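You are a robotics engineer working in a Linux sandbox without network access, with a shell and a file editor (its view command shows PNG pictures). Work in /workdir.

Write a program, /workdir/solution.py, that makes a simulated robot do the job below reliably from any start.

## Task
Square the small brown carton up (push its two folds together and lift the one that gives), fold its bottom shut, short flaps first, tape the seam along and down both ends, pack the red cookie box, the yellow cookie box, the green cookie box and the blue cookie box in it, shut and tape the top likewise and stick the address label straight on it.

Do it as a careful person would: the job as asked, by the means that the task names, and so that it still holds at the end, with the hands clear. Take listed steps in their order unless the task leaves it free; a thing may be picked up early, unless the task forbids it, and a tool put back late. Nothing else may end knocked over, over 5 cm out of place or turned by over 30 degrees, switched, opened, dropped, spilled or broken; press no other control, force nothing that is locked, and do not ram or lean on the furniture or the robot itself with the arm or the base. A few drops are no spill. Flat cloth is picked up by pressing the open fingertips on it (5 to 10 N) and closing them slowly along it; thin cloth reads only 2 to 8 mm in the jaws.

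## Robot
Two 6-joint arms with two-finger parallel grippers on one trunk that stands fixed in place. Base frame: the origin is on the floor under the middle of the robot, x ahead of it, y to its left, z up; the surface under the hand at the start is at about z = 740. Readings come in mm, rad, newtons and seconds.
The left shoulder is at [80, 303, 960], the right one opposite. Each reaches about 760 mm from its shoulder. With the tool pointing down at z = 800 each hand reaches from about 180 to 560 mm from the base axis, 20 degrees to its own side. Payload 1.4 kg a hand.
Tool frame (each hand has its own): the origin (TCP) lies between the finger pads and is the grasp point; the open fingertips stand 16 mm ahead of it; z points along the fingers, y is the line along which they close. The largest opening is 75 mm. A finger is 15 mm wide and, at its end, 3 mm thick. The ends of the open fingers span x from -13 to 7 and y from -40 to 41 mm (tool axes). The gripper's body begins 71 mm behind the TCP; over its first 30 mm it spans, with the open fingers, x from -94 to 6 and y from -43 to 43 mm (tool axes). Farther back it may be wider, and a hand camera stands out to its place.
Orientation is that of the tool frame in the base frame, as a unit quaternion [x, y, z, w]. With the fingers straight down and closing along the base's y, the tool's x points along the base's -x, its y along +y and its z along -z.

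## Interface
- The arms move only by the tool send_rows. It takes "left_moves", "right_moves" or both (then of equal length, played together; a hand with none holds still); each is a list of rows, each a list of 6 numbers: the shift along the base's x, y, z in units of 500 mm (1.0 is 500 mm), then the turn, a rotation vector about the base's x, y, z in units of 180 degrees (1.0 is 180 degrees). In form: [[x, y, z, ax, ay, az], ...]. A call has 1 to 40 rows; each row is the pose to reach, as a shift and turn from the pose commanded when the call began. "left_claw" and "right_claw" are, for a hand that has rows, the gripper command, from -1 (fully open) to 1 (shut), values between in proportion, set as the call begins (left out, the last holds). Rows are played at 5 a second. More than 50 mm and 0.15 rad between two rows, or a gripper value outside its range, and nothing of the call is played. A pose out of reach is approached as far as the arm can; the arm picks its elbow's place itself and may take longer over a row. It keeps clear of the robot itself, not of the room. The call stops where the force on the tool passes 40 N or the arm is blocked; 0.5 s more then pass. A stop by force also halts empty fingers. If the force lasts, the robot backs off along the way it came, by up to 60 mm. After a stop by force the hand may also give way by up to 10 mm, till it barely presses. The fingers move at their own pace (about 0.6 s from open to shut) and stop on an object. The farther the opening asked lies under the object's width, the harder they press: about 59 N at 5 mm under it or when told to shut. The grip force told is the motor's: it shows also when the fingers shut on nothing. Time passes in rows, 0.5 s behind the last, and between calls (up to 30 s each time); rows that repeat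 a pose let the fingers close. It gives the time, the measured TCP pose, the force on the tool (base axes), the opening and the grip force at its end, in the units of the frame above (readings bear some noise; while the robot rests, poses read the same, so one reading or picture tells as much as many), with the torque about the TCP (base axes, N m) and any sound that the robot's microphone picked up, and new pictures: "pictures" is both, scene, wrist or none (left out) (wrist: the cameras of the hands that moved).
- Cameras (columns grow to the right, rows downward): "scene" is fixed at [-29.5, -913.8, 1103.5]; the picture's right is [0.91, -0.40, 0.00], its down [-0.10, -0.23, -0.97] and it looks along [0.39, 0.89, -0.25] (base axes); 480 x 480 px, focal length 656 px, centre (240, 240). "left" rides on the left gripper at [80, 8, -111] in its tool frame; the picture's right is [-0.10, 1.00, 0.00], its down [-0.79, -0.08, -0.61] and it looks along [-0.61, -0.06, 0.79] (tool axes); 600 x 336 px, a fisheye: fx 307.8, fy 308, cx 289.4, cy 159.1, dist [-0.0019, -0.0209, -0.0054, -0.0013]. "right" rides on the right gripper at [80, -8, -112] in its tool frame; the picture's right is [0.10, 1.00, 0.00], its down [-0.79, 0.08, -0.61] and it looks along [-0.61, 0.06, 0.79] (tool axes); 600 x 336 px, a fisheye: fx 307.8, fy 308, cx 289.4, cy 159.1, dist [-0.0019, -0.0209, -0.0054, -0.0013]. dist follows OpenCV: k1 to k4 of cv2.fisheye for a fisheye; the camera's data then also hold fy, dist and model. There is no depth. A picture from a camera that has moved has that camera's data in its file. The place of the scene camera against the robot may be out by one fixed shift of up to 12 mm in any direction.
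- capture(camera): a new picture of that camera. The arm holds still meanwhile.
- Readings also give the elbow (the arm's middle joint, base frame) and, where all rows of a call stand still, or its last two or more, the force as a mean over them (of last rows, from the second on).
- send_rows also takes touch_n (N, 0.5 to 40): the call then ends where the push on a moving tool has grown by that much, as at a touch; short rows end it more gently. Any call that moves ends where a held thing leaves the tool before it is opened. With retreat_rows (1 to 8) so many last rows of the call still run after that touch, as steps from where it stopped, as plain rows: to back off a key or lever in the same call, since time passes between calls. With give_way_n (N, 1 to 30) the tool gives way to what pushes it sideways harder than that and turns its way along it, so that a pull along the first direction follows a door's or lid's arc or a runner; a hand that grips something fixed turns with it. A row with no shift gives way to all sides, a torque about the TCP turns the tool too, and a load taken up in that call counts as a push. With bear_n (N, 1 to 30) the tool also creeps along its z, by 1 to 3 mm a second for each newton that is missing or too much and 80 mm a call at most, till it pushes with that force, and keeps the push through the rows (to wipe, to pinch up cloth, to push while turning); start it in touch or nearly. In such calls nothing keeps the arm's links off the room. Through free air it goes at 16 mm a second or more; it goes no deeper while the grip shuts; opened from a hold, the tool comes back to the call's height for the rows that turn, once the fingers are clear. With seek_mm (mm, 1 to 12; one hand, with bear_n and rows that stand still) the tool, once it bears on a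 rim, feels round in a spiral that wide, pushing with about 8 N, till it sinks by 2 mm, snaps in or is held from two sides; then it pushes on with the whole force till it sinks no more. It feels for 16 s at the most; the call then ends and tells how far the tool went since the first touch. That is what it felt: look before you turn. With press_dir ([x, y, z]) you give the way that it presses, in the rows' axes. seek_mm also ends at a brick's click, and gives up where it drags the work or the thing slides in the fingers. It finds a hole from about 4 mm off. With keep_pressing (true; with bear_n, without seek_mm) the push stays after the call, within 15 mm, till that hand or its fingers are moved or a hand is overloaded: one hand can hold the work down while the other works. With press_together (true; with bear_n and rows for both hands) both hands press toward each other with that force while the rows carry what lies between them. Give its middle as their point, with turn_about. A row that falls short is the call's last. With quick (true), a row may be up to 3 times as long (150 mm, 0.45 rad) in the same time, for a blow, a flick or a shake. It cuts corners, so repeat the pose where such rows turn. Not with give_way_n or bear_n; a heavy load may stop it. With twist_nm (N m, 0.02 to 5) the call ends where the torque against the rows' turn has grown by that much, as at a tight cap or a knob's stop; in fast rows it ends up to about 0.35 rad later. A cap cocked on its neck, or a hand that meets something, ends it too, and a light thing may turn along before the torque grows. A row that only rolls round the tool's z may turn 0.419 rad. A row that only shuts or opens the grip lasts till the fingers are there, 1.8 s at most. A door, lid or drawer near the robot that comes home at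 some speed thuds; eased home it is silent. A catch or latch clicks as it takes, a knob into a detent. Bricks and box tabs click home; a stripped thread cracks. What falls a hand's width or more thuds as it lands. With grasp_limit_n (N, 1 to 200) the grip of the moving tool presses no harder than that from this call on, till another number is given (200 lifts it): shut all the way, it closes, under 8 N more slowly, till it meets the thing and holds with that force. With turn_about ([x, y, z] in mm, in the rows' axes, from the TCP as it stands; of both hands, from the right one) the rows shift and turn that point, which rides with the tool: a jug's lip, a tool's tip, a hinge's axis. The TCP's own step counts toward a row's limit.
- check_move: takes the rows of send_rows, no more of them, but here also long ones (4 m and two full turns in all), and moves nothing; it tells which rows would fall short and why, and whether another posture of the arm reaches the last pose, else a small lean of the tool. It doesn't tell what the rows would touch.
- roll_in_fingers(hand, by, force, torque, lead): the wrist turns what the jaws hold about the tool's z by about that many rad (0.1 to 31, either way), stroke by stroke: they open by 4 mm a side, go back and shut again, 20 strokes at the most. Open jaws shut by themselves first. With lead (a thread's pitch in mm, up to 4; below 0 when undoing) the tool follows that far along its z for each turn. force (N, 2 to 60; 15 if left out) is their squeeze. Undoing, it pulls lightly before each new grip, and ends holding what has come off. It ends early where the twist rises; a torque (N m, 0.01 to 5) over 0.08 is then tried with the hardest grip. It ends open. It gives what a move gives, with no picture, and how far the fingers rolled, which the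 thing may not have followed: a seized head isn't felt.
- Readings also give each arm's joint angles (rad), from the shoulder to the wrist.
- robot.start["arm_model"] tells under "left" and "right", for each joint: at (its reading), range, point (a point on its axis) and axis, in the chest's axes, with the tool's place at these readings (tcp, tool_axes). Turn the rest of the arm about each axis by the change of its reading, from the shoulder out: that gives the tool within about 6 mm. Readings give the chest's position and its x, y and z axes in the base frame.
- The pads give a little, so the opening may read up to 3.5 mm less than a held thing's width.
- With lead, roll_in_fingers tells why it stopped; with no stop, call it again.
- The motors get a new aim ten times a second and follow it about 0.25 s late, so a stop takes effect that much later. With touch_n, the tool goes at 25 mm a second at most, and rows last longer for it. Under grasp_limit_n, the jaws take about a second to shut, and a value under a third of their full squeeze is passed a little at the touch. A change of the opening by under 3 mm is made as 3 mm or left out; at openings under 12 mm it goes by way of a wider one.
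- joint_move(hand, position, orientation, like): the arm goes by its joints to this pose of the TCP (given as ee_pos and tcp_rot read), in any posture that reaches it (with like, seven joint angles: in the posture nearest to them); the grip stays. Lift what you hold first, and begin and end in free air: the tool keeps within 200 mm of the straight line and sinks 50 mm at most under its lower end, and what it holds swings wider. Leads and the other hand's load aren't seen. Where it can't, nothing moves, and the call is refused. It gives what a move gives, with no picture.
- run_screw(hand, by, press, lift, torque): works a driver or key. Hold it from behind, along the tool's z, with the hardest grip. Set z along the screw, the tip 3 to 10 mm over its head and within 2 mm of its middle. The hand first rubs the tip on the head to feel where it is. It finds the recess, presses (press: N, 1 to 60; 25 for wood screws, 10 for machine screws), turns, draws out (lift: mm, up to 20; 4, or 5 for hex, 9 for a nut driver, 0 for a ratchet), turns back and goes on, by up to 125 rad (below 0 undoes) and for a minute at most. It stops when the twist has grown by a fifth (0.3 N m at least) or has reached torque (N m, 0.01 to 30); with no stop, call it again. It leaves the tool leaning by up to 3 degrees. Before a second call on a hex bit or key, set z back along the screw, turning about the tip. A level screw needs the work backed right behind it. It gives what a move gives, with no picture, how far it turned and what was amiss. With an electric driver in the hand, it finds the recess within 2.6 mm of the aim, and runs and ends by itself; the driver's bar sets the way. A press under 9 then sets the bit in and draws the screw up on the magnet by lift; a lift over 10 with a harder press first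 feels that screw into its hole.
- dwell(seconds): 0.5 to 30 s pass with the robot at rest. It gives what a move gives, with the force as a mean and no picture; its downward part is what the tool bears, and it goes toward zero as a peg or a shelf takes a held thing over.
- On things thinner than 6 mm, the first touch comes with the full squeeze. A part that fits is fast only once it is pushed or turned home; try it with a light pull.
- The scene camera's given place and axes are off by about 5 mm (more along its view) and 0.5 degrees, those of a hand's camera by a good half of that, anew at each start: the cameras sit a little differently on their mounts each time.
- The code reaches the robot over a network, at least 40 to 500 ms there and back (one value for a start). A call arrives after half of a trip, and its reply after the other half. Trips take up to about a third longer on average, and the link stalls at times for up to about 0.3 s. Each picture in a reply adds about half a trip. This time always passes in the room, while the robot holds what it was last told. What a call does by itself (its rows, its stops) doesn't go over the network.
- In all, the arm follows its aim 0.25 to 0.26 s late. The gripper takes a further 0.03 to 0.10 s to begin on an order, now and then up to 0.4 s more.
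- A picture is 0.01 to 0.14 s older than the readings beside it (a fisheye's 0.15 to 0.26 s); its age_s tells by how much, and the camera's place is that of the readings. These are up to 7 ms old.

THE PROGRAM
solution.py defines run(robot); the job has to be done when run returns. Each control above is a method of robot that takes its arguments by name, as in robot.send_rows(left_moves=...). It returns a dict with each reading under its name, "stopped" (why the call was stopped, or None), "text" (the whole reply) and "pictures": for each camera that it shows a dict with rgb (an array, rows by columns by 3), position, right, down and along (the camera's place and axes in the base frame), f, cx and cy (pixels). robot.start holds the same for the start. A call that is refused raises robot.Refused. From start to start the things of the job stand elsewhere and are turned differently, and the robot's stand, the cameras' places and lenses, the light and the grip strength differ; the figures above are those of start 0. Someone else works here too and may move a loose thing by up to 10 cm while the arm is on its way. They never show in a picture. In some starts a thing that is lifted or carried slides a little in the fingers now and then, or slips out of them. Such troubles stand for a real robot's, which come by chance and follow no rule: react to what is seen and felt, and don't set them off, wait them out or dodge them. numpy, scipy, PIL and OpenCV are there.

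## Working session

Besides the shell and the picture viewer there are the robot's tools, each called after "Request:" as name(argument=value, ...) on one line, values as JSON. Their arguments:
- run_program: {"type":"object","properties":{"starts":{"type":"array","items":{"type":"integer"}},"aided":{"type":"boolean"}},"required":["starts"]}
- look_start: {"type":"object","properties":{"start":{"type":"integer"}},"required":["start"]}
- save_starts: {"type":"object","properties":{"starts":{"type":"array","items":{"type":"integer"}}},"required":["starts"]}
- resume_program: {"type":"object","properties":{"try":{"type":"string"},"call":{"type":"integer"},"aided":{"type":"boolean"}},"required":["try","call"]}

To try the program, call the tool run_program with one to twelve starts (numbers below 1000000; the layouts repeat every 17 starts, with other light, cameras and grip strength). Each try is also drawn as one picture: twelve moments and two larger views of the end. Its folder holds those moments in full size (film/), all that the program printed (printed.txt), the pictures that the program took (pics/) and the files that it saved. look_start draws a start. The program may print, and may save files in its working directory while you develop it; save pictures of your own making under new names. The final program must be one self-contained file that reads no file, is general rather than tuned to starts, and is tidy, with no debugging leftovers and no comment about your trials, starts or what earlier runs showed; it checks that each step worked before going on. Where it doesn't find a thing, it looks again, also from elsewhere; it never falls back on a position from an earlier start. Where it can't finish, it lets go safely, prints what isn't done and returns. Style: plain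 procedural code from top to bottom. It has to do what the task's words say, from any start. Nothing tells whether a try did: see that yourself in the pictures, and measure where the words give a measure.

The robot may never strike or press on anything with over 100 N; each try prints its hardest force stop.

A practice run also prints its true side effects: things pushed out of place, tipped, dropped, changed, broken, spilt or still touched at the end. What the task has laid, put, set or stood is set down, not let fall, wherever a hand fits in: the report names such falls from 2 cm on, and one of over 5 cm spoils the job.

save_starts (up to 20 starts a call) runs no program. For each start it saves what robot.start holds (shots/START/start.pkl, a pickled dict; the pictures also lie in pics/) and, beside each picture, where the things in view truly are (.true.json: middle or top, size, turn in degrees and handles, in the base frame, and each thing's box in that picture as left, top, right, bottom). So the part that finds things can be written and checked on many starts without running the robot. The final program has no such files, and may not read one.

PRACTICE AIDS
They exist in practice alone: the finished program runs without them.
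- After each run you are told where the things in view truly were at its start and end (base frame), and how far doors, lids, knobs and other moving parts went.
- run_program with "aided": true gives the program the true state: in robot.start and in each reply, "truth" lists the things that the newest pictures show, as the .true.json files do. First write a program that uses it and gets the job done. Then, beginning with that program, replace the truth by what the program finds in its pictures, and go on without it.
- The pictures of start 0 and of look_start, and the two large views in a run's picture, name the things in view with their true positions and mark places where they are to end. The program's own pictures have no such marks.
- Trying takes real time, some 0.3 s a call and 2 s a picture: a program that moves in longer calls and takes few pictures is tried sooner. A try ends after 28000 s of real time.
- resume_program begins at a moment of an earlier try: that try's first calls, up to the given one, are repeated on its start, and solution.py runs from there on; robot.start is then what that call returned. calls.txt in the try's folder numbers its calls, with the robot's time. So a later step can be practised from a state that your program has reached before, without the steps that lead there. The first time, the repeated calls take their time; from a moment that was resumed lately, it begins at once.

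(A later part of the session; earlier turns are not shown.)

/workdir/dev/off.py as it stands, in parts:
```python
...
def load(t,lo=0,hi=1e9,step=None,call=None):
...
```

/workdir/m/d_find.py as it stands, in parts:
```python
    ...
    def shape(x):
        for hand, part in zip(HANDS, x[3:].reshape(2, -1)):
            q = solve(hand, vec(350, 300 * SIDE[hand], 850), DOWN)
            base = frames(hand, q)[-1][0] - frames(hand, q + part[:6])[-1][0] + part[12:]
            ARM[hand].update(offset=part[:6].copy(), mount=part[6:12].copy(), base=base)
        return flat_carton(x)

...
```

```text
truly, at the start (base frame, mm): small brown carton middle [397.0, 79.0, 741.0], turned -77.0 degrees; red cookie box middle [505.0, 313.0, 759.0], turned -27.0 degrees; small brown carton inside top [354.0, 68.0, 818.0], turned -77.0 degrees; yellow cookie box middle [397.0, 313.0, 759.0], turned -122.0 degrees; green cookie box middle [615.0, 229.0, 759.0], turned -90.0 degrees; blue cookie box middle [529.0, 465.0, 759.0], turned -179.0 degrees; address label middle [426.0, -418.0, 815.0], turned -104.0 degrees; small brown carton back bottom flap middle [346.0, -87.0, 750.0], turned to 0.0 degrees (shut 90.0, open 0.0); small brown carton front bottom flap middle [312.0, 58.0, 741.0], turned to 0.0 degrees (shut 90.0, open 0.0); small brown carton left bottom flap middle [309.0, 84.0, 748.0], turned to 0.0 degrees (shut 90.0, open 0.0); small brown carton back wall middle [432.0, -67.0, 750.0], turned to 178.0 degrees (shut 90.0, open 0.0); small brown carton left wall middle [392.0, 103.0, 748.0], turned to 2.0 degrees (shut 90.0, open 0.0); small brown carton left top flap middle [474.0, 123.0, 748.0], turned to 0.0 degrees (shut 90.0, open 0.0); small brown carton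 front top flap middle [483.0, 99.0, 741.0], turned to 0.0 degrees (shut 90.0, open 0.0); small brown carton back top flap middle [518.0, -47.0, 750.0], turned to 0.0 degrees (shut 90.0, open 0.0); red tape gun middle [476.0, -254.0, 769.0], turned 0.0 degrees
truly, at the end (base frame, mm): small brown carton middle [484.0, -15.0, 791.0], turned -88.0 degrees; small brown carton inside top [407.0, -19.0, 747.0], turned -88.0 degrees; address label middle [375.0, -22.0, 843.0], turned 4.0 degrees; small brown carton right top flap middle [409.0, -85.0, 838.0], turned to 90.0 degrees (shut 90.0, open 0.0); small brown carton left top flap middle [406.0, 42.0, 838.0], turned to 90.0 degrees (shut 90.0, open 0.0); small brown carton back top flap middle [369.0, -25.0, 841.0], turned to 90.3 degrees (shut 90.0, open 0.0); small brown carton right wall middle [412.0, -123.0, 791.0], turned to 88.1 degrees (shut 90.0, open 0.0); small brown carton front top flap middle [446.0, -17.0, 841.0], turned to 89.8 degrees (shut 90.0, open 0.0); small brown carton left wall middle [403.0, 80.0, 791.0], turned to 88.1 degrees (shut 90.0, open 0.0); red tape gun middle [476.0, -249.0, 769.0], turned 4.0 degrees
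truly, parts that move: small brown carton back bottom flap turns from 90 (shut) to 0 (open) degrees: 0 at the start, -8.3 to 90.2 on the way, 90 at the end; small brown carton front bottom flap turns from 90 (shut) to 0 (open) degrees: 0 at the start, 0 to 90.3 on the way, 90 at the end; small brown carton left bottom flap turns from 90 (shut) to 0 (open) degrees: 0 at the start, -0.2 to 151.9 on the way, 89.7 at the end; small brown carton back wall turns from 90 (shut) to 0 (open) degrees: 178 at the start, 45 to 178 on the way, 91.9 at the end; small brown carton left wall turns from 90 (shut) to 0 (open) degrees: 2 at the start, 2 to 135 on the way, 88.1 at the end; small brown carton left top flap turns from 90 (shut) to 0 (open) degrees: 0 at the start, 0 to 134.4 on the way, 90 at the end; small brown carton front top flap turns from 90 (shut) to 0 (open) degrees: 0 at the start, -6.2 to 89.9 on the way, 89.8 at the end; small brown carton back top flap turns from 90 (shut) to 0 (open) degrees: 0 at the start, -0.3 to 90.3 on the way, 90.3 at the end
The carton is packed, taped and labelled.

start 148: the program ran to its end; ended at 1201 s after 556 calls; force stops 0; side effects: none; picture: runs/153_start148/film.png
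truly, at the start (base frame, mm): red cookie box middle [352.0, 433.0, 759.0], turned -135.0 degrees; small brown carton inside top [435.0, 97.0, 818.0], turned -109.0 degrees; yellow cookie box middle [339.0, 313.0, 759.0], turned -168.0 degrees; green cookie box middle [564.0, 278.0, 759.0], turned 126.0 degrees; blue cookie box middle [532.0, 473.0, 759.0], turned -77.0 degrees; address label middle [574.0, -381.0, 815.0], turned -87.0 degrees; small brown carton back bottom flap middle [345.0, -31.0, 750.0], turned to 0.0 degrees (shut 90.0, open 0.0); small brown carton right bottom flap middle [340.0, -56.0, 744.0], turned to -0.0 degrees (shut 90.0, open 0.0); small brown carton back wall middle [428.0, -60.0, 750.0], turned to 178.0 degrees (shut 90.0, open 0.0); small brown carton right wall middle [419.0, -84.0, 744.0], turned to 2.0 degrees (shut 90.0, open 0.0); small brown carton front bottom flap middle [394.0, 111.0, 741.0], turned to 0.0 degrees (shut 90.0, open 0.0); small brown carton left bottom flap middle [406.0, 133.0, 748.0], turned to 0.0 degrees (shut 90.0, open 0.0); small brown carton left wall middle [485.0, 106.0, 748.0], turned to 2.0 degrees (shut 90.0, open 0.0); small brown carton back top flap middle [511.0, -89.0, 750.0], turned to 0.0 degrees (shut 90.0, open 0.0); small brown carton front top flap middle [560.0, 53.0, 741.0], turned to 0.0 degrees (shut 90.0, open 0.0); small brown carton left top flap middle [565.0, 78.0, 748.0], turned to 0.0 degrees (shut 90.0, open 0.0)
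truly, at the end (base frame, mm): small brown carton middle [485.0, -17.0, 791.0], turned -89.0 degrees; address label middle [378.0, -20.0, 843.0], turned 1.0 degrees; small brown carton right top flap middle [408.0, -84.0, 838.0], turned to 90.0 degrees (shut 90.0, open 0.0); small brown carton back top flap middle [370.0, -23.0, 841.0], turned to 90.3 degrees (shut 90.0, open 0.0); small brown carton left top flap middle [408.0, 43.0, 838.0], turned to 90.0 degrees (shut 90.0, open 0.0); small brown carton right wall middle [410.0, -122.0, 791.0], turned to 88.0 degrees (shut 90.0, open 0.0); small brown carton front top flap middle [447.0, -17.0, 842.0], turned to 89.6 degrees (shut 90.0, open 0.0)
truly, parts that move: small brown carton back bottom flap turns from 90 (shut) to 0 (open) degrees: 0 at the start, -7.4 to 90.3 on the way, 90 at the end; small brown carton right bottom flap turns from 90 (shut) to 0 (open) degrees: -0 at the start, -0 to 150.9 on the way, 89.7 at the end; small brown carton back wall turns from 90 (shut) to 0 (open) degrees: 178 at the start, 45 to 178 on the way, 92 at the end; small brown carton right wall turns from 90 (shut) to 0 (open) degrees: 2 at the start, 2 to 135 on the way, 88 at the end; small brown carton front bottom flap turns from 90 (shut) to 0 (open) degrees: 0 at the start, 0 to 90.3 on the way, 90 at the end; small brown carton left bottom flap turns from 90 (shut) to 0 (open) degrees: 0 at the start, -0.3 to 152.1 on the way, 89.7 at the end; small brown carton left wall turns from 90 (shut) to 0 (open) degrees: 2 at the start, 2 to 135 on the way, 88 at the end; small brown carton back top flap turns from 90 (shut) to 0 (open) degrees: 0 at the start, -0.4 to 90.3 on the way, 90.3 at the end
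The carton is packed, taped and labelled.

start 149: the program ran to its end; ended at 1223 s after 568 calls; force stops 0; side effects: none; picture: runs/153_start149/film.png
truly, at the start (base frame, mm): small brown carton middle [306.0, 25.0, 741.0], turned -93.0 degrees; red cookie box middle [293.0, 355.0, 759.0], turned -42.0 degrees; small brown carton inside top [261.0, 28.0, 818.0], turned -93.0 degrees; yellow cookie box middle [232.0, 238.0, 759.0], turned 28.0 degrees; green cookie box middle [424.0, 297.0, 759.0], turned 36.0 degrees; blue cookie box middle [438.0, 177.0, 759.0], turned 68.0 degrees; address label middle [369.0, -458.0, 815.0], turned -93.0 degrees; small brown carton back wall middle [299.0, -124.0, 750.0], turned to 178.0 degrees (shut 90.0, open 0.0); small brown carton back bottom flap middle [211.0, -120.0, 750.0], turned to 0.0 degrees (shut 90.0, open 0.0); small brown carton left wall middle [307.0, 51.0, 748.0], turned to 2.0 degrees (shut 90.0, open 0.0); small brown carton front bottom flap middle [218.0, 30.0, 741.0], turned to 0.0 degrees (shut 90.0, open 0.0); small brown carton left bottom flap middle [223.0, 55.0, 748.0], turned to 0.0 degrees (shut 90.0, open 0.0); small brown carton right wall middle [298.0, -149.0, 744.0], turned to 2.0 degrees (shut 90.0, open 0.0); small brown carton right bottom flap middle [213.0, -145.0, 744.0], turned to -0.0 degrees (shut 90.0, open 0.0); small brown carton back top flap middle [387.0, -128.0, 750.0], turned to 0.0 degrees (shut 90.0, open 0.0); small brown carton left top flap middle [392.0, 47.0, 748.0], turned to 0.0 degrees (shut 90.0, open 0.0)
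truly, at the end (base frame, mm): small brown carton middle [488.0, -14.0, 791.0], turned -86.0 degrees; address label middle [379.0, -24.0, 843.0], turned 3.0 degrees; small brown carton left top flap middle [409.0, 42.0, 838.0], turned to 90.0 degrees (shut 90.0, open 0.0); small brown carton right top flap middle [415.0, -85.0, 838.0], turned to 90.0 degrees (shut 90.0, open 0.0); small brown carton back top flap middle [373.0, -27.0, 841.0], turned to 90.3 degrees (shut 90.0, open 0.0); small brown carton left wall middle [405.0, 80.0, 791.0], turned to 88.1 degrees (shut 90.0, open 0.0); small brown carton right wall middle [418.0, -123.0, 791.0], turned to 88.1 degrees (shut 90.0, open 0.0)
truly, parts that move: small brown carton back wall turns from 90 (shut) to 0 (open) degrees: 178 at the start, 45 to 178 on the way, 91.9 at the end; small brown carton back bottom flap turns from 90 (shut) to 0 (open) degrees: 0 at the start, -8.6 to 90.2 on the way, 90 at the end; small brown carton left wall turns from 90 (shut) to 0 (open) degrees: 2 at the start, 2 to 135 on the way, 88.1 at the end; small brown carton front bottom flap turns from 90 (shut) to 0 (open) degrees: 0 at the start, 0 to 90.3 on the way, 90 at the end; small brown carton left bottom flap turns from 90 (shut) to 0 (open) degrees: 0 at the start, -0.2 to 151.9 on the way, 89.7 at the end; small brown carton right wall turns from 90 (shut) to 0 (open) degrees: 2 at the start, 2 to 135 on the way, 88.1 at the end; small brown carton right bottom flap turns from 90 (shut) to 0 (open) degrees: -0 at the start, -0 to 150.9 on the way, 89.7 at the end; small brown carton back top flap turns from 90 (shut) to 0 (open) degrees: 0 at the start, -0.8 to 90.3 on the way, 90.3 at the end
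The carton is packed, taped and labelled.

start 150: the program ran to its end; ended at 1220 s after 565 calls; force stops 1, the hardest at 40 N; side effects: none; picture: runs/153_start150/film.png
truly, at the start (base frame, mm): small brown carton middle [303.0, 102.0, 741.0], turned -80.0 degrees; red cookie box middle [392.0, 401.0, 759.0], turned -68.0 degrees; small brown carton inside top [259.0, 95.0, 818.0], turned -80.0 degrees; yellow cookie box middle [355.0, 281.0, 759.0], turned 131.0 degrees; green cookie box middle [587.0, 376.0, 759.0], turned -38.0 degrees; blue cookie box middle [521.0, 235.0, 759.0], turned 35.0 degrees; address label middle [485.0, -397.0, 815.0], turned -76.0 degrees; small brown carton back bottom flap middle [241.0, -60.0, 750.0], turned to 0.0 degrees (shut 90.0, open 0.0); small brown carton back wall middle [328.0, -46.0, 750.0], turned to 178.0 degrees (shut 90.0, open 0.0); small brown carton right bottom flap middle [249.0, -85.0, 744.0], turned to -0.0 degrees (shut 90.0, open 0.0); small brown carton right wall middle [332.0, -71.0, 744.0], turned to 2.0 degrees (shut 90.0, open 0.0); small brown carton front bottom flap middle [217.0, 87.0, 741.0], turned to 0.0 degrees (shut 90.0, open 0.0); small brown carton left bottom flap middle [216.0, 113.0, 748.0], turned to 0.0 degrees (shut 90.0, open 0.0); small brown carton left wall middle [299.0, 127.0, 748.0], turned to 2.0 degrees (shut 90.0, open 0.0); small brown carton back top flap middle [415.0, -31.0, 750.0], turned to 0.0 degrees (shut 90.0, open 0.0); small brown carton right top flap middle [416.0, -57.0, 744.0], turned to -0.0 degrees (shut 90.0, open 0.0)
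truly, at the end (base frame, mm): small brown carton middle [488.0, -14.0, 791.0], turned -86.0 degrees; address label middle [378.0, -18.0, 843.0], turned 4.0 degrees; small brown carton right top flap middle [416.0, -86.0, 838.0], turned to 90.0 degrees (shut 90.0, open 0.0); small brown carton left top flap middle [409.0, 41.0, 838.0], turned to 90.0 degrees (shut 90.0, open 0.0); small brown carton back top flap middle [374.0, -27.0, 841.0], turned to 90.3 degrees (shut 90.0, open 0.0); small brown carton right wall middle [419.0, -123.0, 791.0], turned to 88.0 degrees (shut 90.0, open 0.0); small brown carton left wall middle [405.0, 79.0, 791.0], turned to 88.0 degrees (shut 90.0, open 0.0); small brown carton front top flap middle [450.0, -17.0, 841.0], turned to 90.1 degrees (shut 90.0, open 0.0)
truly, parts that move: small brown carton back bottom flap turns from 90 (shut) to 0 (open) degrees: 0 at the start, -7.5 to 90.1 on the way, 90 at the end; small brown carton back wall turns from 90 (shut) to 0 (open) degrees: 178 at the start, 45 to 178 on the way, 92 at the end; small brown carton right bottom flap turns from 90 (shut) to 0 (open) degrees: -0 at the start, -0 to 151.6 on the way, 89.7 at the end; small brown carton right wall turns from 90 (shut) to 0 (open) degrees: 2 at the start, 2 to 135 on the way, 88 at the end; small brown carton front bottom flap turns from 90 (shut) to 0 (open) degrees: 0 at the start, 0 to 90.3 on the way, 90 at the end; small brown carton left bottom flap turns from 90 (shut) to 0 (open) degrees: 0 at the start, -0.2 to 152.1 on the way, 89.7 at the end; small brown carton left wall turns from 90 (shut) to 0 (open) degrees: 2 at the start, 2 to 135 on the way, 88 at the end; small brown carton back top flap turns from 90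 (shut) to 0 (open) degrees: 0 at the start, -1 to 90.3 on the way, 90.3 at the end
The carton is packed, taped and labelled.

start 151: the program ran to its end; ended at 1128 s after 558 calls; force stops 0; side effects: none; picture: runs/153_start151/film.png
truly, at the start (base frame, mm): red cookie box middle [353.0, 408.0, 759.0], turned 174.0 degrees; small brown carton inside top [568.0, 25.0, 818.0], turned 178.0 degrees; yellow cookie box middle [440.0, 176.0, 759.0], turned 9.0 degrees; green cookie box middle [467.0, 403.0, 759.0], turned 161.0 degrees; blue cookie box middle [617.0, 220.0, 759.0], turned 152.0 degrees; address label middle [573.0, -374.0, 815.0], turned -85.0 degrees; small brown carton right top flap middle [388.0, -97.0, 744.0], turned to -0.0 degrees (shut 90.0, open 0.0); small brown carton back top flap middle [413.0, -101.0, 750.0], turned to 0.0 degrees (shut 90.0, open 0.0); small brown carton right wall middle [391.0, -12.0, 744.0], turned to 2.0 degrees (shut 90.0, open 0.0); small brown carton back wall middle [416.0, -13.0, 750.0], turned to 178.0 degrees (shut 90.0, open 0.0); small brown carton right bottom flap middle [395.0, 72.0, 744.0], turned to -0.0 degrees (shut 90.0, open 0.0); small brown carton back bottom flap middle [420.0, 74.0, 750.0], turned to 0.0 degrees (shut 90.0, open 0.0); red tape gun middle [486.0, -257.0, 769.0], turned 15.0 degrees; small brown carton front top flap middle [562.0, -107.0, 741.0], turned to 0.0 degrees (shut 90.0, open 0.0); small brown carton left top flap middle [588.0, -105.0, 748.0], turned to 0.0 degrees (shut 90.0, open 0.0); small brown carton left wall middle [591.0, -21.0, 748.0], turned to 2.0 degrees (shut 90.0, open 0.0)
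truly, at the end (base frame, mm): small brown carton middle [482.0, -17.0, 791.0], turned -86.0 degrees; small brown carton inside top [406.0, -23.0, 747.0], turned -86.0 degrees; address label middle [376.0, -22.0, 843.0], turned 4.0 degrees; small brown carton right top flap middle [409.0, -88.0, 838.0], turned to 90.0 degrees (shut 90.0, open 0.0); small brown carton back top flap middle [367.0, -30.0, 841.0], turned to 90.3 degrees (shut 90.0, open 0.0); small brown carton left top flap middle [403.0, 39.0, 838.0], turned to 90.0 degrees (shut 90.0, open 0.0); small brown carton right wall middle [413.0, -126.0, 791.0], turned to 88.1 degrees (shut 90.0, open 0.0); small brown carton front top flap middle [444.0, -20.0, 841.0], turned to 90.1 degrees (shut 90.0, open 0.0); small brown carton left wall middle [399.0, 76.0, 791.0], turned to 88.1 degrees (shut 90.0, open 0.0); red tape gun middle [477.0, -259.0, 769.0], turned 16.0 degrees
truly, parts that move: small brown carton right top flap turns from 90 (shut) to 0 (open) degrees: -0 at the start, -1.5 to 134.4 on the way, 90 at the end; small brown carton back top flap turns from 90 (shut) to 0 (open) degrees: 0 at the start, 0 to 90.3 on the way, 90.3 at the end; small brown carton right wall turns from 90 (shut) to 0 (open) degrees: 2 at the start, 2 to 92.5 on the way, 88.1 at the end; small brown carton back wall turns from 90 (shut) to 0 (open) degrees: 178 at the start, 45 to 178 on the way, 91.9 at the end; small brown carton right bottom flap turns from 90 (shut) to 0 (open) degrees: -0 at the start, -0 to 151 on the way, 89.7 at the end; small brown carton back bottom flap turns from 90 (shut) to 0 (open) degrees: 0 at the start, -8.7 to 90.3 on the way, 90 at the end; small brown carton front top flap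 turns from 90 (shut) to 0 (open) degrees: 0 at the start, -6.2 to 90.2 on the way, 90.1 at the end; small brown carton left top flap turns from 90 (shut) to 0 (open) degrees: 0 at the start, -0.3 to 134.4 on the way, 90 at the end
The carton is packed, taped and labelled.

start 152: the program ran to its end; ended at 1312 s after 594 calls; force stops 0; side effects: none; picture: runs/153_start152/film.png
truly, at the start (base frame, mm): small brown carton middle [462.0, 83.0, 741.0], turned -95.0 degrees; red cookie box middle [495.0, 415.0, 759.0], turned -148.0 degrees; small brown carton inside top [418.0, 87.0, 818.0], turned -95.0 degrees; yellow cookie box middle [644.0, 333.0, 759.0], turned -137.0 degrees; green cookie box middle [387.0, 268.0, 759.0], turned 102.0 degrees; blue cookie box middle [680.0, -14.0, 759.0], turned 97.0 degrees; address label middle [550.0, -449.0, 815.0], turned -94.0 degrees; small brown carton back bottom flap middle [362.0, -59.0, 750.0], turned to 0.0 degrees (shut 90.0, open 0.0); small brown carton left bottom flap middle [380.0, 115.0, 748.0], turned to 0.0 degrees (shut 90.0, open 0.0); small brown carton front bottom flap middle [375.0, 90.0, 741.0], turned to 0.0 degrees (shut 90.0, open 0.0); small brown carton left wall middle [464.0, 108.0, 748.0], turned to 2.0 degrees (shut 90.0, open 0.0); small brown carton back wall middle [449.0, -66.0, 750.0], turned to 178.0 degrees (shut 90.0, open 0.0); small brown carton left top flap middle [548.0, 101.0, 748.0], turned to 0.0 degrees (shut 90.0, open 0.0); small brown carton front top flap middle [550.0, 76.0, 741.0], turned to 0.0 degrees (shut 90.0, open 0.0); small brown carton back top flap middle [537.0, -74.0, 750.0], turned to 0.0 degrees (shut 90.0, open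 0.0); red tape gun middle [483.0, -320.0, 769.0], turned 6.0 degrees
truly, at the end (base frame, mm): small brown carton middle [487.0, -17.0, 791.0], turned -89.0 degrees; address label middle [380.0, -15.0, 843.0], turned 1.0 degrees; small brown carton right top flap middle [411.0, -85.0, 838.0], turned to 90.0 degrees (shut 90.0, open 0.0); small brown carton left top flap middle [410.0, 42.0, 838.0], turned to 90.0 degrees (shut 90.0, open 0.0); small brown carton back top flap middle [372.0, -24.0, 841.0], turned to 90.3 degrees (shut 90.0, open 0.0); small brown carton right wall middle [413.0, -123.0, 791.0], turned to 88.0 degrees (shut 90.0, open 0.0); small brown carton front top flap middle [449.0, -18.0, 841.0], turned to 90.0 degrees (shut 90.0, open 0.0); small brown carton left wall middle [408.0, 80.0, 791.0], turned to 88.0 degrees (shut 90.0, open 0.0)
truly, parts that move: small brown carton back bottom flap turns from 90 (shut) to 0 (open) degrees: 0 at the start, -7.5 to 90.1 on the way, 90 at the end; small brown carton left bottom flap turns from 90 (shut) to 0 (open) degrees: 0 at the start, -0.2 to 151.6 on the way, 89.7 at the end; small brown carton front bottom flap turns from 90 (shut) to 0 (open) degrees: 0 at the start, 0 to 90.3 on the way, 90 at the end; small brown carton left wall turns from 90 (shut) to 0 (open) degrees: 2 at the start, 2 to 135 on the way, 88 at the end; small brown carton back wall turns from 90 (shut) to 0 (open) degrees: 178 at the start, 45 to 178 on the way, 92 at the end; small brown carton left top flap turns from 90 (shut) to 0 (open) degrees: 0 at the start, 0 to 134.4 on the way, 90 at the end; small brown carton front top flap turns from 90 (shut) to 0 (open) degrees: 0 at the start, -6.1 to 90.1 on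 the way, 90 at the end; small brown carton back top flap turns from 90 (shut) to 0 (open) degrees: 0 at the start, -0.7 to 90.3 on the way, 90.3 at the end
The carton is packed, taped and labelled.

start 153: the program ran to its end; ended at 1121 s after 548 calls; force stops 0; side effects: none; picture: runs/153_start153/film.png
truly, at the start (base frame, mm): small brown carton middle [350.0, 84.0, 741.0], turned -99.0 degrees; red cookie box middle [305.0, 311.0, 759.0], turned -77.0 degrees; small brown carton inside top [306.0, 91.0, 818.0], turned -99.0 degrees; yellow cookie box middle [413.0, 425.0, 759.0], turned -144.0 degrees; green cookie box middle [437.0, 292.0, 759.0], turned -54.0 degrees; blue cookie box middle [534.0, 454.0, 759.0], turned 179.0 degrees; address label middle [371.0, -434.0, 815.0], turned -90.0 degrees; label feeder middle [397.0, -434.0, 777.0], turned -90.0 degrees; red tape gun middle [444.0, -260.0, 769.0], turned 20.0 degrees; small brown carton left bottom flap middle [271.0, 122.0, 748.0], turned to 0.0 degrees (shut 90.0, open 0.0); small brown carton left wall middle [354.0, 108.0, 748.0], turned to 2.0 degrees (shut 90.0, open 0.0); small brown carton front bottom flap middle [263.0, 98.0, 741.0], turned to 0.0 degrees (shut 90.0, open 0.0); small brown carton left top flap middle [437.0, 95.0, 748.0], turned to 0.0 degrees (shut 90.0, open 0.0); small brown carton right wall middle [322.0, -89.0, 744.0], turned to 2.0 degrees (shut 90.0, open 0.0); small brown carton right top flap middle [405.0, -103.0, 744.0], turned to -0.0 degrees (shut 90.0, open 0.0); small brown carton front top flap middle [437.0, 70.0, 741.0], turned to 0.0 degrees (shut 90.0, open 0.0)
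truly, at the end (base frame, mm): small brown carton middle [483.0, -20.0, 791.0], turned -90.0 degrees; address label middle [377.0, -22.0, 843.0], turned -1.0 degrees; small brown carton right top flap middle [406.0, -87.0, 838.0], turned to 90.0 degrees (shut 90.0, open 0.0); small brown carton left top flap middle [408.0, 41.0, 838.0], turned to 90.0 degrees (shut 90.0, open 0.0); small brown carton back top flap middle [368.0, -26.0, 841.0], turned to 90.3 degrees (shut 90.0, open 0.0)
truly, parts that move: small brown carton left bottom flap turns from 90 (shut) to 0 (open) degrees: 0 at the start, -0.1 to 152.2 on the way, 89.7 at the end; small brown carton left wall turns from 90 (shut) to 0 (open) degrees: 2 at the start, 2 to 135 on the way, 88.1 at the end; small brown carton front bottom flap turns from 90 (shut) to 0 (open) degrees: 0 at the start, 0 to 90.3 on the way, 90 at the end; small brown carton left top flap turns from 90 (shut) to 0 (open) degrees: 0 at the start, -0.4 to 134.4 on the way, 90 at the end; small brown carton right wall turns from 90 (shut) to 0 (open) degrees: 2 at the start, 2 to 92.4 on the way, 88.1 at the end; small brown carton right top flap turns from 90 (shut) to 0 (open) degrees: -0 at the start, -1.4 to 134.4 on the way, 90 at the end; small brown carton front top flap turns from 90 (shut) to 0 (open) degrees: 0 at the start, -7.1 to 90.1 on the way, 90 at the end; small brown carton back wall turns from 90 (shut) to 0 (open) degrees: 178 at the start, 45 to 178 on the way, 91.9 at the end
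The carton is packed, taped and labelled.

start 154: the program ran to its end; ended at 1135 s after 565 calls; force stops 0; side effects: none; picture: runs/153_start154/film.png
truly, at the start (base frame, mm): small brown carton middle [412.0, 87.0, 741.0], turned -90.0 degrees; red cookie box middle [355.0, 397.0, 759.0], turned 170.0 degrees; small brown carton inside top [368.0, 88.0, 818.0], turned -90.0 degrees; yellow cookie box middle [361.0, 302.0, 759.0], turned 106.0 degrees; green cookie box middle [568.0, 343.0, 759.0], turned 70.0 degrees; blue cookie box middle [588.0, 241.0, 759.0], turned -162.0 degrees; address label middle [493.0, -393.0, 815.0], turned -90.0 degrees; small brown carton back bottom flap middle [323.0, -62.0, 750.0], turned to 0.0 degrees (shut 90.0, open 0.0); small brown carton right bottom flap middle [326.0, -87.0, 744.0], turned to -0.0 degrees (shut 90.0, open 0.0); small brown carton back wall middle [411.0, -63.0, 750.0], turned to 178.0 degrees (shut 90.0, open 0.0); small brown carton right wall middle [411.0, -88.0, 744.0], turned to 2.0 degrees (shut 90.0, open 0.0); small brown carton front bottom flap middle [324.0, 88.0, 741.0], turned to 0.0 degrees (shut 90.0, open 0.0); small brown carton left bottom flap middle [328.0, 113.0, 748.0], turned to 0.0 degrees (shut 90.0, open 0.0); small brown carton left wall middle [412.0, 112.0, 748.0], turned to 2.0 degrees (shut 90.0, open 0.0); small brown carton back top flap middle [499.0, -63.0, 750.0], turned to 0.0 degrees (shut 90.0, open 0.0); red tape gun middle [418.0, -269.0, 769.0], turned 10.0 degrees
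truly, at the end (base frame, mm): small brown carton middle [485.0, -17.0, 791.0], turned -89.0 degrees; address label middle [379.0, -20.0, 843.0], turned 1.0 degrees; small brown carton right top flap middle [408.0, -85.0, 838.0], turned to 90.0 degrees (shut 90.0, open 0.0); small brown carton left top flap middle [408.0, 42.0, 838.0], turned to 90.0 degrees (shut 90.0, open 0.0); small brown carton back top flap middle [370.0, -25.0, 841.0], turned to 90.3 degrees (shut 90.0, open 0.0); small brown carton right wall middle [410.0, -123.0, 791.0], turned to 88.0 degrees (shut 90.0, open 0.0); small brown carton left wall middle [406.0, 80.0, 791.0], turned to 88.0 degrees (shut 90.0, open 0.0); small brown carton front top flap middle [447.0, -18.0, 841.0], turned to 90.1 degrees (shut 90.0, open 0.0); red tape gun middle [406.0, -269.0, 769.0], turned 11.0 degrees
truly, parts that move: small brown carton back bottom flap turns from 90 (shut) to 0 (open) degrees: 0 at the start, -8 to 90.1 on the way, 90 at the end; small brown carton right bottom flap turns from 90 (shut) to 0 (open) degrees: -0 at the start, -0 to 151.1 on the way, 89.7 at the end; small brown carton back wall turns from 90 (shut) to 0 (open) degrees: 178 at the start, 45 to 178 on the way, 92 at the end; small brown carton right wall turns from 90 (shut) to 0 (open) degrees: 2 at the start, 2 to 135 on the way, 88 at the end; small brown carton front bottom flap turns from 90 (shut) to 0 (open) degrees: 0 at the start, 0 to 90.3 on the way, 90 at the end; small brown carton left bottom flap turns from 90 (shut) to 0 (open) degrees: 0 at the start, 0 to 152.1 on the way, 89.7 at the end; small brown carton left wall turns from 90 (shut) to 0 (open) degrees: 2 at the start, 2 to 135 on the way, 88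 at the end; small brown carton back top flap turns from 90 (shut) to 0 (open) degrees: 0 at the start, -1.3 to 90.3 on the way, 90.3 at the end
The carton is packed, taped and labelled.

start 155: the program ran to its end; ended at 144 s after 68 calls; force stops 0; side effects: none; picture: runs/153_start155/film.png
truly, at the start (base frame, mm): red cookie box middle [-13.0, 564.0, 759.0], turned 147.0 degrees; small brown carton inside top [215.0, 206.0, 818.0], turned -31.0 degrees; yellow cookie box middle [354.0, 467.0, 759.0], turned -42.0 degrees; green cookie box middle [190.0, 652.0, 759.0], turned 44.0 degrees; blue cookie box middle [161.0, 486.0, 759.0], turned 8.0 degrees; address label middle [701.0, 141.0, 815.0], turned -42.0 degrees; small brown carton back bottom flap middle [322.0, 92.0, 750.0], turned to 0.0 degrees (shut 90.0, open 0.0); small brown carton right bottom flap middle [345.0, 82.0, 744.0], turned to -0.0 degrees (shut 90.0, open 0.0); small brown carton back wall middle [366.0, 168.0, 750.0], turned to 178.0 degrees (shut 90.0, open 0.0); small brown carton front bottom flap middle [193.0, 169.0, 741.0], turned to 0.0 degrees (shut 90.0, open 0.0); small brown carton left bottom flap middle [173.0, 184.0, 748.0], turned to 0.0 degrees (shut 90.0, open 0.0); small brown carton left wall middle [216.0, 257.0, 748.0], turned to 2.0 degrees (shut 90.0, open 0.0); red tape gun middle [501.0, 62.0, 769.0], turned 53.0 degrees; small brown carton back top flap middle [411.0, 243.0, 750.0], turned to 0.0 degrees (shut 90.0, open 0.0); small brown carton front top flap middle [282.0, 320.0, 741.0], turned to 0.0 degrees (shut 90.0, open 0.0); small brown carton left top flap middle [259.0, 330.0, 748.0], turned to 0.0 degrees (shut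 90.0, open 0.0)
truly, at the end (base frame, mm): red cookie box middle [-13.0, 564.0, 759.0], turned 147.0 degrees; small brown carton inside top [215.0, 206.0, 818.0], turned -31.0 degrees; yellow cookie box middle [354.0, 467.0, 759.0], turned -42.0 degrees; green cookie box middle [190.0, 652.0, 759.0], turned 44.0 degrees; blue cookie box middle [161.0, 486.0, 759.0], turned 8.0 degrees; address label middle [701.0, 141.0, 815.0], turned -42.0 degrees
truly, parts that move: small brown carton back bottom flap turns from 90 (shut) to 0 (open) degrees: 0 at the start, 0 to 0 on the way, 0 at the end; small brown carton right bottom flap turns from 90 (shut) to 0 (open) degrees: -0 at the start, -0 to -0 on the way, -0 at the end; small brown carton back wall turns from 90 (shut) to 0 (open) degrees: 178 at the start, 178 to 178 on the way, 178 at the end; small brown carton front bottom flap turns from 90 (shut) to 0 (open) degrees: 0 at the start, 0 to 0 on the way, 0 at the end; small brown carton left bottom flap turns from 90 (shut) to 0 (open) degrees: 0 at the start, 0 to 0 on the way, 0 at the end; small brown carton left wall turns from 90 (shut) to 0 (open) degrees: 2 at the start, 2 to 2 on the way, 2 at the end; small brown carton back top flap turns from 90 (shut) to 0 (open) degrees: 0 at the start, 0 to 0 on the way, 0 at the end; small brown carton front top flap turns from 90 (shut) to 0 (open) degrees: 0 at the start, 0 to 0 on the way, 0 at the end
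Stopped because the table does not stand in front of both arms. Not done: laying the carton straight, squaring the carton up, standing it bottom up, folding its bottom shut, taking the tape gun, taping the bottom, laying the tape gun aside, turning the carton over, packing the cookie boxes, folding the top shut, taking the tape gun again, taping the top, laying the tape gun down, sticking the label on, putting the tape gun back.
```

```bash
cd /workdir && cmp solution.py runs/153_start155/solution.py && echo same; tools/fin 153_start144 153_start145 153_start146 153_start147 153_start148 153_start149 && cp view/a.png view/b.png && tools/fin 153_start150 153_start151 153_start152 153_start153 153_start154; grep -H -v "s send_rows$\|s capture$\|check_move$" runs/153_*/calls.txt | head; ls runs/153_start144/film; grep -c " ok " /tmp/sim150.txt; grep -v " ok " /tmp/sim150.txt | cut -c1-120; cat m/j_pack.py | sed -n '/^def pack/,$p'
```

```text
same
00_0s.png
01_38s.png
02_77s.png
03_144s.png
04_206s.png
05_291s.png
06_405s.png
07_563s.png
08_774s.png
09_907s.png
10_1061s.png
11_1226s.png
93
0.20 FAIL 6 the left hand cannot steady the carton behind the gun [('roll_tape', 353), ('end_tape', 314)] n143 5s | 
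3.20 FAIL 15 the tape gun could not be put back [] n404 31s | roll_tape l J4=-1; leave_flap r J6=-5; look_from* r J6=-3
7.16 FAIL 9 the red is out of reach [('rearrange', 155), ('draw_cookie', 126), ('draw', 91)] n211 16s | turn_over r gun=
def packing_poses(end, row):
    """The way down into the corner between two walls; the camera passes over the flap at that end."""
    place = felt_place('right')
    return [tip(spot(place, along if end == RIGHT else -along, across, up), rz(place[2]) @ rx(roll) @ ori(180 - end, PACK_PITCH))
            for along, across, up, roll in WAYS_IN[row]]


def put_in(name, end, row):
    """Take a cookie box, lower it into a corner of the carton, let go, and see where it has got to."""
    if not take_cookie('left', name, next(packing_grips(name, PLACE[name], 4)), packing_poses(end, row)[0]):
        return
    poses = packing_poses(end, row)
    with suppress(Slipped):
        go('left', *poses[1:], step=14, turn=4, hold=2)
    log(name, truth(name)); state('in')  #D
    grip('left', 61)
    drop_load('left')
    go('left', *[pose for pose in poses[:0:-1] if pose[0][2] > aim('left')[0][2]], poses[0], step=14, turn=4, hold=1)
    PLACE[name], score = locate([look('left')], [(name, 44, 1, 0, 0, 10, 24)], spot(PLACE['carton']), 72, range(0, 180, 20))
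    log(name, truth(name), score); state('out')  #D
    if score < .25:
        sight(name)


def pack():
    """Draw the carton to where the left hand reaches both its ends, and put the cookie boxes in."""
    corners = [(LEFT, NEAR), (LEFT, FAR), (RIGHT, NEAR), (RIGHT, FAR)]
    for _ in range(20):
        name = max((name for name in COOKIES if name in SOLID),
                   key=lambda name: (packable(name, PLACE[name], 4), any(cookie_grips('left', name, PLACE[name]))))
        if not ARM['right']['holds']:
            make_way('left')
            sight_carton('right')
            hold_flap('right', FAR, 50)
            drag_carton('right', PACKING_PLACE)
            sight_carton('left')
        elif not packable(name, PLACE[name], 4):
            rearrange(name, lambda place, margin: packable(name, place, 4 + margin / 4))
        else:
            put_in(name, *corners[0])
            if name not in SOLID or box_distance(spot(PLACE[name]), block(PLACE['carton'], (0, 0, 0), (200, 150, 10))) < 0:
                SOLID.pop(name, None)
                del corners[0]
            if not corners:
                return
    raise RuntimeError(f'the {name} cookie box could not be packed')
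```

View /workdir/view/b.png

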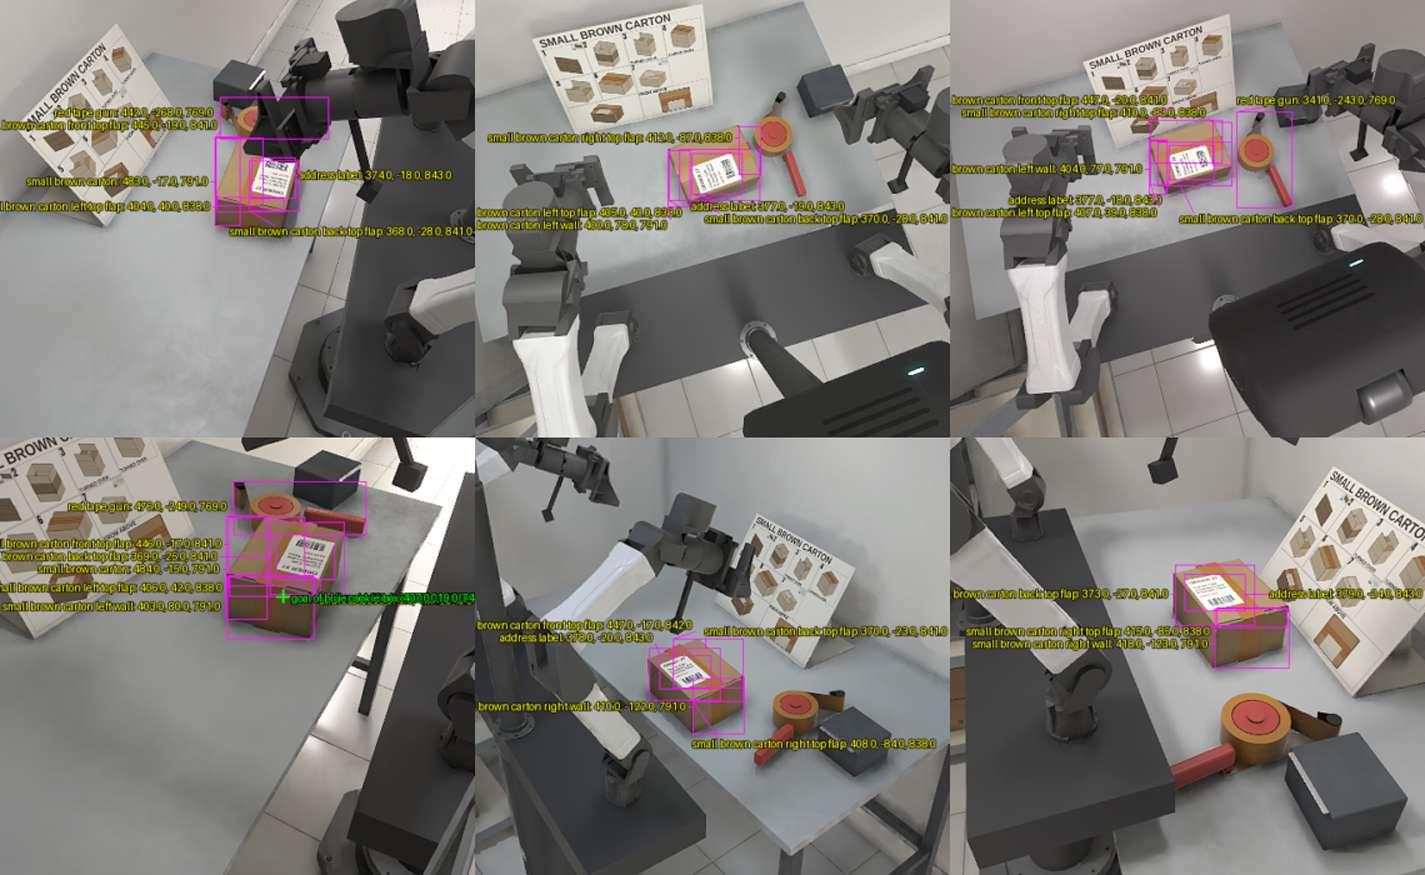

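View /workdir/view/a.png

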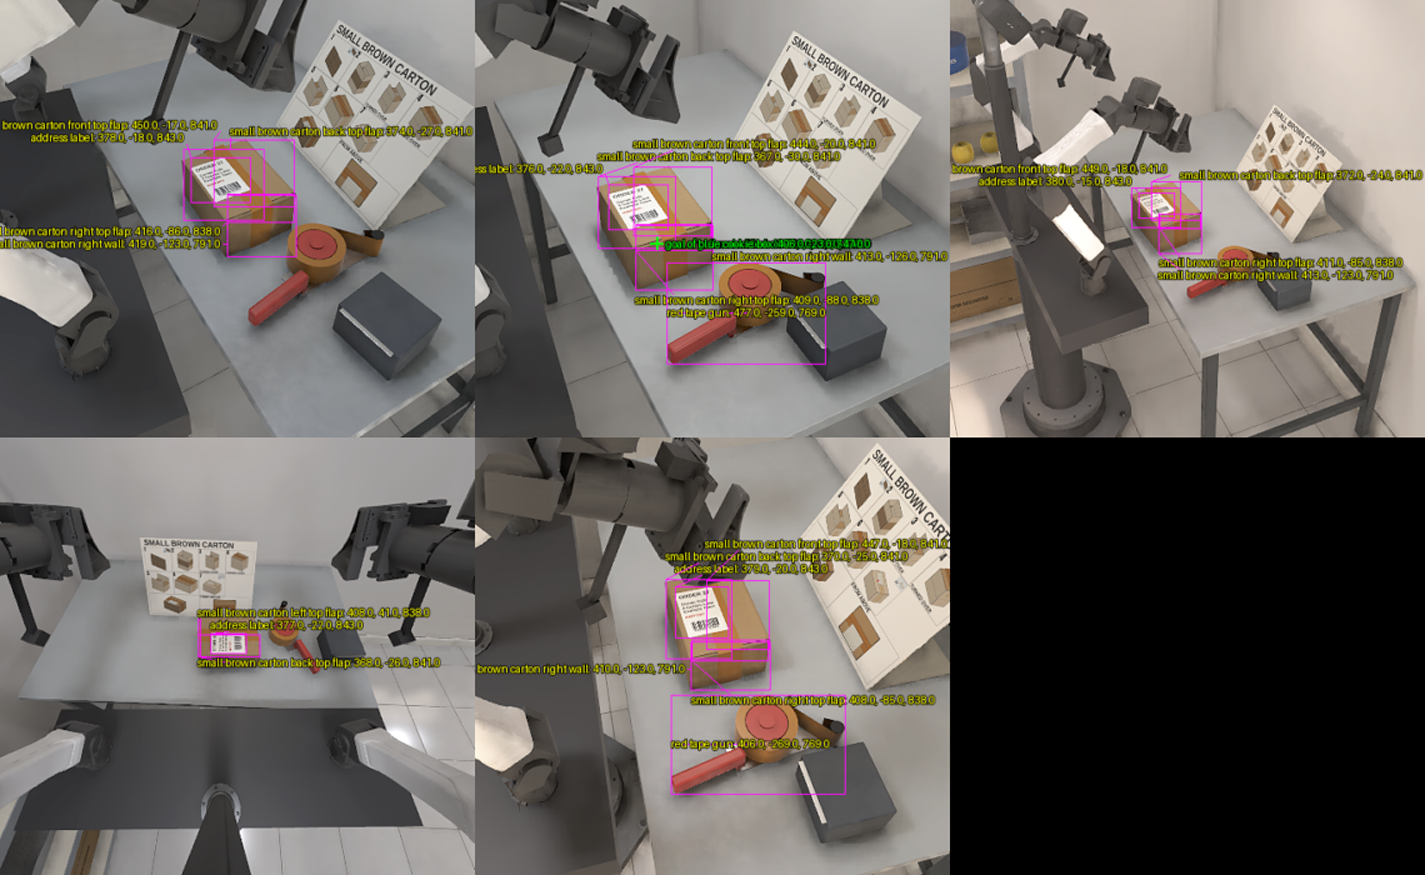

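```bash
cd /workdir && cat > /tmp/c.py <<'E'
import cv2,numpy as np,glob,json,itertools
def crop(f,j,p,size=150,n=190):
    R=np.array([j['right'],j['down'],j['along']]); c=R@(np.array(p)-j['position'])
    if 'dist' in j:
        a=np.arctan2(np.hypot(*c[:2]),c[2]); uv=c[:2]/np.hypot(*c[:2])*a*j['f']
    else: uv=c[:2]/c[2]*j['f']
    uv=uv+(j['cx'],j['cy']); s=n/(2*size*j['f']/np.linalg.norm(c))
    im=cv2.warpAffine(cv2.imread(f),np.array([[s,0,n/2-s*uv[0]],[0,s,n/2-s*uv[1]]]),(n,n),flags=cv2.INTER_CUBIC)
    return (255*(im/255.)**.75).astype(np.uint8)
rows=[]
for d in sorted(glob.glob('runs/153_*'))[:11]:
    fs=[f for f in sorted(glob.glob(d+'/pics/*.png')) if '/000_' not in f]
    J=[json.load(open(f[:-4]+'.json')) for f in fs]
    tag=['L' if 'left' in f else 'G' if j['along'][2]>-.5 and j['position'][1]>-290 or j['along'][2]>-.2 else 'r' for f,j in zip(fs,J)]
    print(d[-3:],' '.join(k+str(len(list(g))) for k,g in itertools.groupby(tag[30:])))
    ends=[k for k in range(8,len(fs)) if tag[k]=='L' and 'L' not in tag[k-14:k] and k>40]
    b,t=ends[0],ends[-1]
    packs=[k for k in range(b,t) if tag[k]=='L']
    def colours(k):
        im=crop(fs[k],J[k],(400,0,780),150); h=cv2.cvtColor(im,cv2.COLOR_BGR2HSV); s=h[...,1]>70
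        return min(((h[...,0]>lo)&(h[...,0]<hi)&s).sum() for lo,hi in ((-1,5),(22,30),(35,75),(100,125)))
    p=max(packs[-5:],key=colours)
    sj=json.load(open(d+'/pics/000_scene.json')); last=sorted(glob.glob(d+'/film/*.png'))[-1]
    ims=[crop(fs[b],J[b],(408,-22,900)),crop(fs[p],J[p],(405,0,790)),crop(last,sj,(408,-22,795),135)]
    cv2.putText(ims[0],d[-3:],(3,18),0,.6,(0,255,255),2); rows.append(np.hstack(ims))
rows.append(rows[0]*0)
cv2.imwrite('view/a.png',np.vstack([np.hstack(rows[i:i+2]) for i in range(0,12,2)]))
E
python3 /tmp/c.py
```

```text
144 L8 r2 L2 r8 G27 L2 r4 L17 r8 G25 L2 r2 L3 r5
145 L7 r2 L2 r8 G27 L2 r4 L16 r8 G23 L2 r2 L3 r5
146 L5 r2 L2 r8 G27 L2 r4 L12 r8 G23 L2 r2 L3 r5
147 L9 r2 L2 r8 G27 L2 r4 L14 r8 G33 L2 r2 L3 r5
148 L7 r2 L2 r8 G27 L2 r4 L12 r8 G23 L2 r2 L3 r5
149 L6 r1 L1 r3 L2 r8 G27 L2 r4 L15 r8 G23 L2 r2 L3 r5
150 L7 r2 L2 r8 G27 L2 r4 L14 r8 G25 L2 r2 L3 r5
151 L2 r1 L3 r2 L2 r8 G27 L2 r4 L14 r8 G23 L2 r2 L3 r5
152 L5 r2 L8 r2 L2 r8 G27 L2 r4 L14 r8 G23 L2 r2 L3 r5
153 L5 r2 L2 r8 G27 L2 r4 L14 r8 G23 L2 r2 L3 r5
154 L7 r2 L2 r8 G1 r3 G27 L2 r4 L12 r8 G23 L2 r2 L3 r5
```

View /workdir/view/a.png

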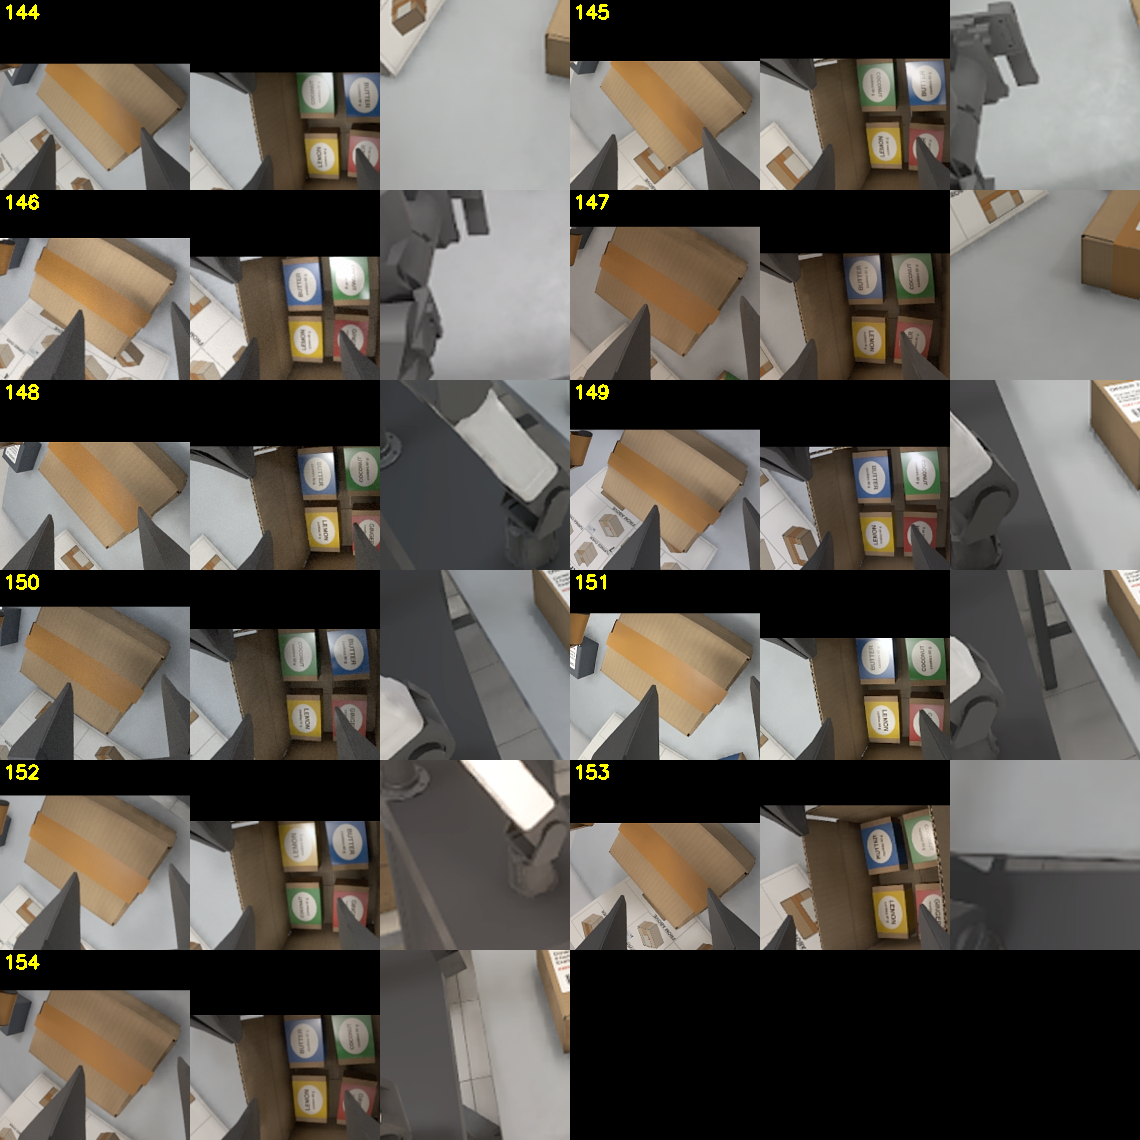

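```bash
cd /workdir && sed -n '1,9p' /tmp/c.py > /tmp/d.py && cat >> /tmp/d.py <<'E'
ims=[]
for d in sorted(glob.glob('runs/153_*'))[:11]:
    sj=json.load(open(d+'/pics/000_scene.json')); last=sorted(glob.glob(d+'/film/*.png'))[-1]
    k=cv2.imread(last).shape[0]/480
    for n in ('f','cx','cy'): sj[n]*=k
    sj.pop('dist',0)
    im=crop(last,sj,(408,-22,792),140,290); cv2.putText(im,d[-3:],(3,18),0,.6,(0,255,255),2); ims.append(im)
ims.append(ims[0]*0)
cv2.imwrite('view/a.png',np.vstack([np.hstack(ims[i:i+4]) for i in range(0,12,4)]))
def seq(s):
    fs=[f for f in sorted(glob.glob(f'runs/153_start{s}/pics/*.png')) if '/000_' not in f]
    J=[json.load(open(f[:-4]+'.json')) for f in fs]
    return fs,J,''.join('L' if 'left' in f else 'G' if j['along'][2]>-.5 and j['position'][1]>-290 or j['along'][2]>-.2 else 'r' for f,j in zip(fs,J))
out=[]
fs,J,t=seq(154); k=t.index('GrrrG'); out+=[fs[i] for i in (k-1,k,k+1,k+4)]
for i in range(k-3,k+5): print(154,fs[i][-13:],np.round(J[i]['position']))
fs,J,t=seq(147); k=t.index('G'*33); print(147,[tuple(int(x) for x in J[i]['position'][1:]) for i in range(k,k+33)]); out+=[fs[i] for i in (k+9,k+11,k+33,k+34)]
fs,J,t=seq(153); k=t.rindex('L'+'r'*8); out+=[fs[i] for i in (k-2,k,k+1,k+2)]
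ims=[]
for f in out:
    im=cv2.resize((255*(cv2.imread(f)[:260,100:500]/255.)**.8).astype(np.uint8),None,fx=.8,fy=.8,interpolation=cv2.INTER_AREA); cv2.putText(im,f[14:17]+' '+f[23:26],(3,200),0,.6,(0,255,255),2); ims.append(im)
cv2.imwrite('view/b.png',np.vstack([np.hstack(ims[i:i+4]) for i in range(0,12,4)]))
E
python3 /tmp/d.py
```

```text
154 246_right.png [ 227. -304. 1041.]
154 248_right.png [ 393. -228.  919.]
154 252_right.png [ 395. -229.  863.]
154 256_right.png [ 309. -200.  953.]
154 263_right.png [ 235. -286. 1039.]
154 265_right.png [ 390. -233.  918.]
154 268_right.png [ 390. -232.  861.]
154 271_right.png [ 310. -199.  953.]
147 [(-201, 905), (-187, 906), (-165, 901), (-151, 901), (-146, 900), (-146, 899), (-145, 900), (-142, 910), (-131, 921), (-118, 939), (-81, 960), (-48, 956), (12, 952), (72, 950), (128, 945), (159, 928), (166, 914), (165, 910), (164, 909), (165, 911), (165, 911), (165, 911), (161, 903), (167, 920), (162, 908), (164, 912), (164, 912), (157, 907), (159, 894), (161, 873), (143, 877), (159, 888), (-129, 1001)]
```

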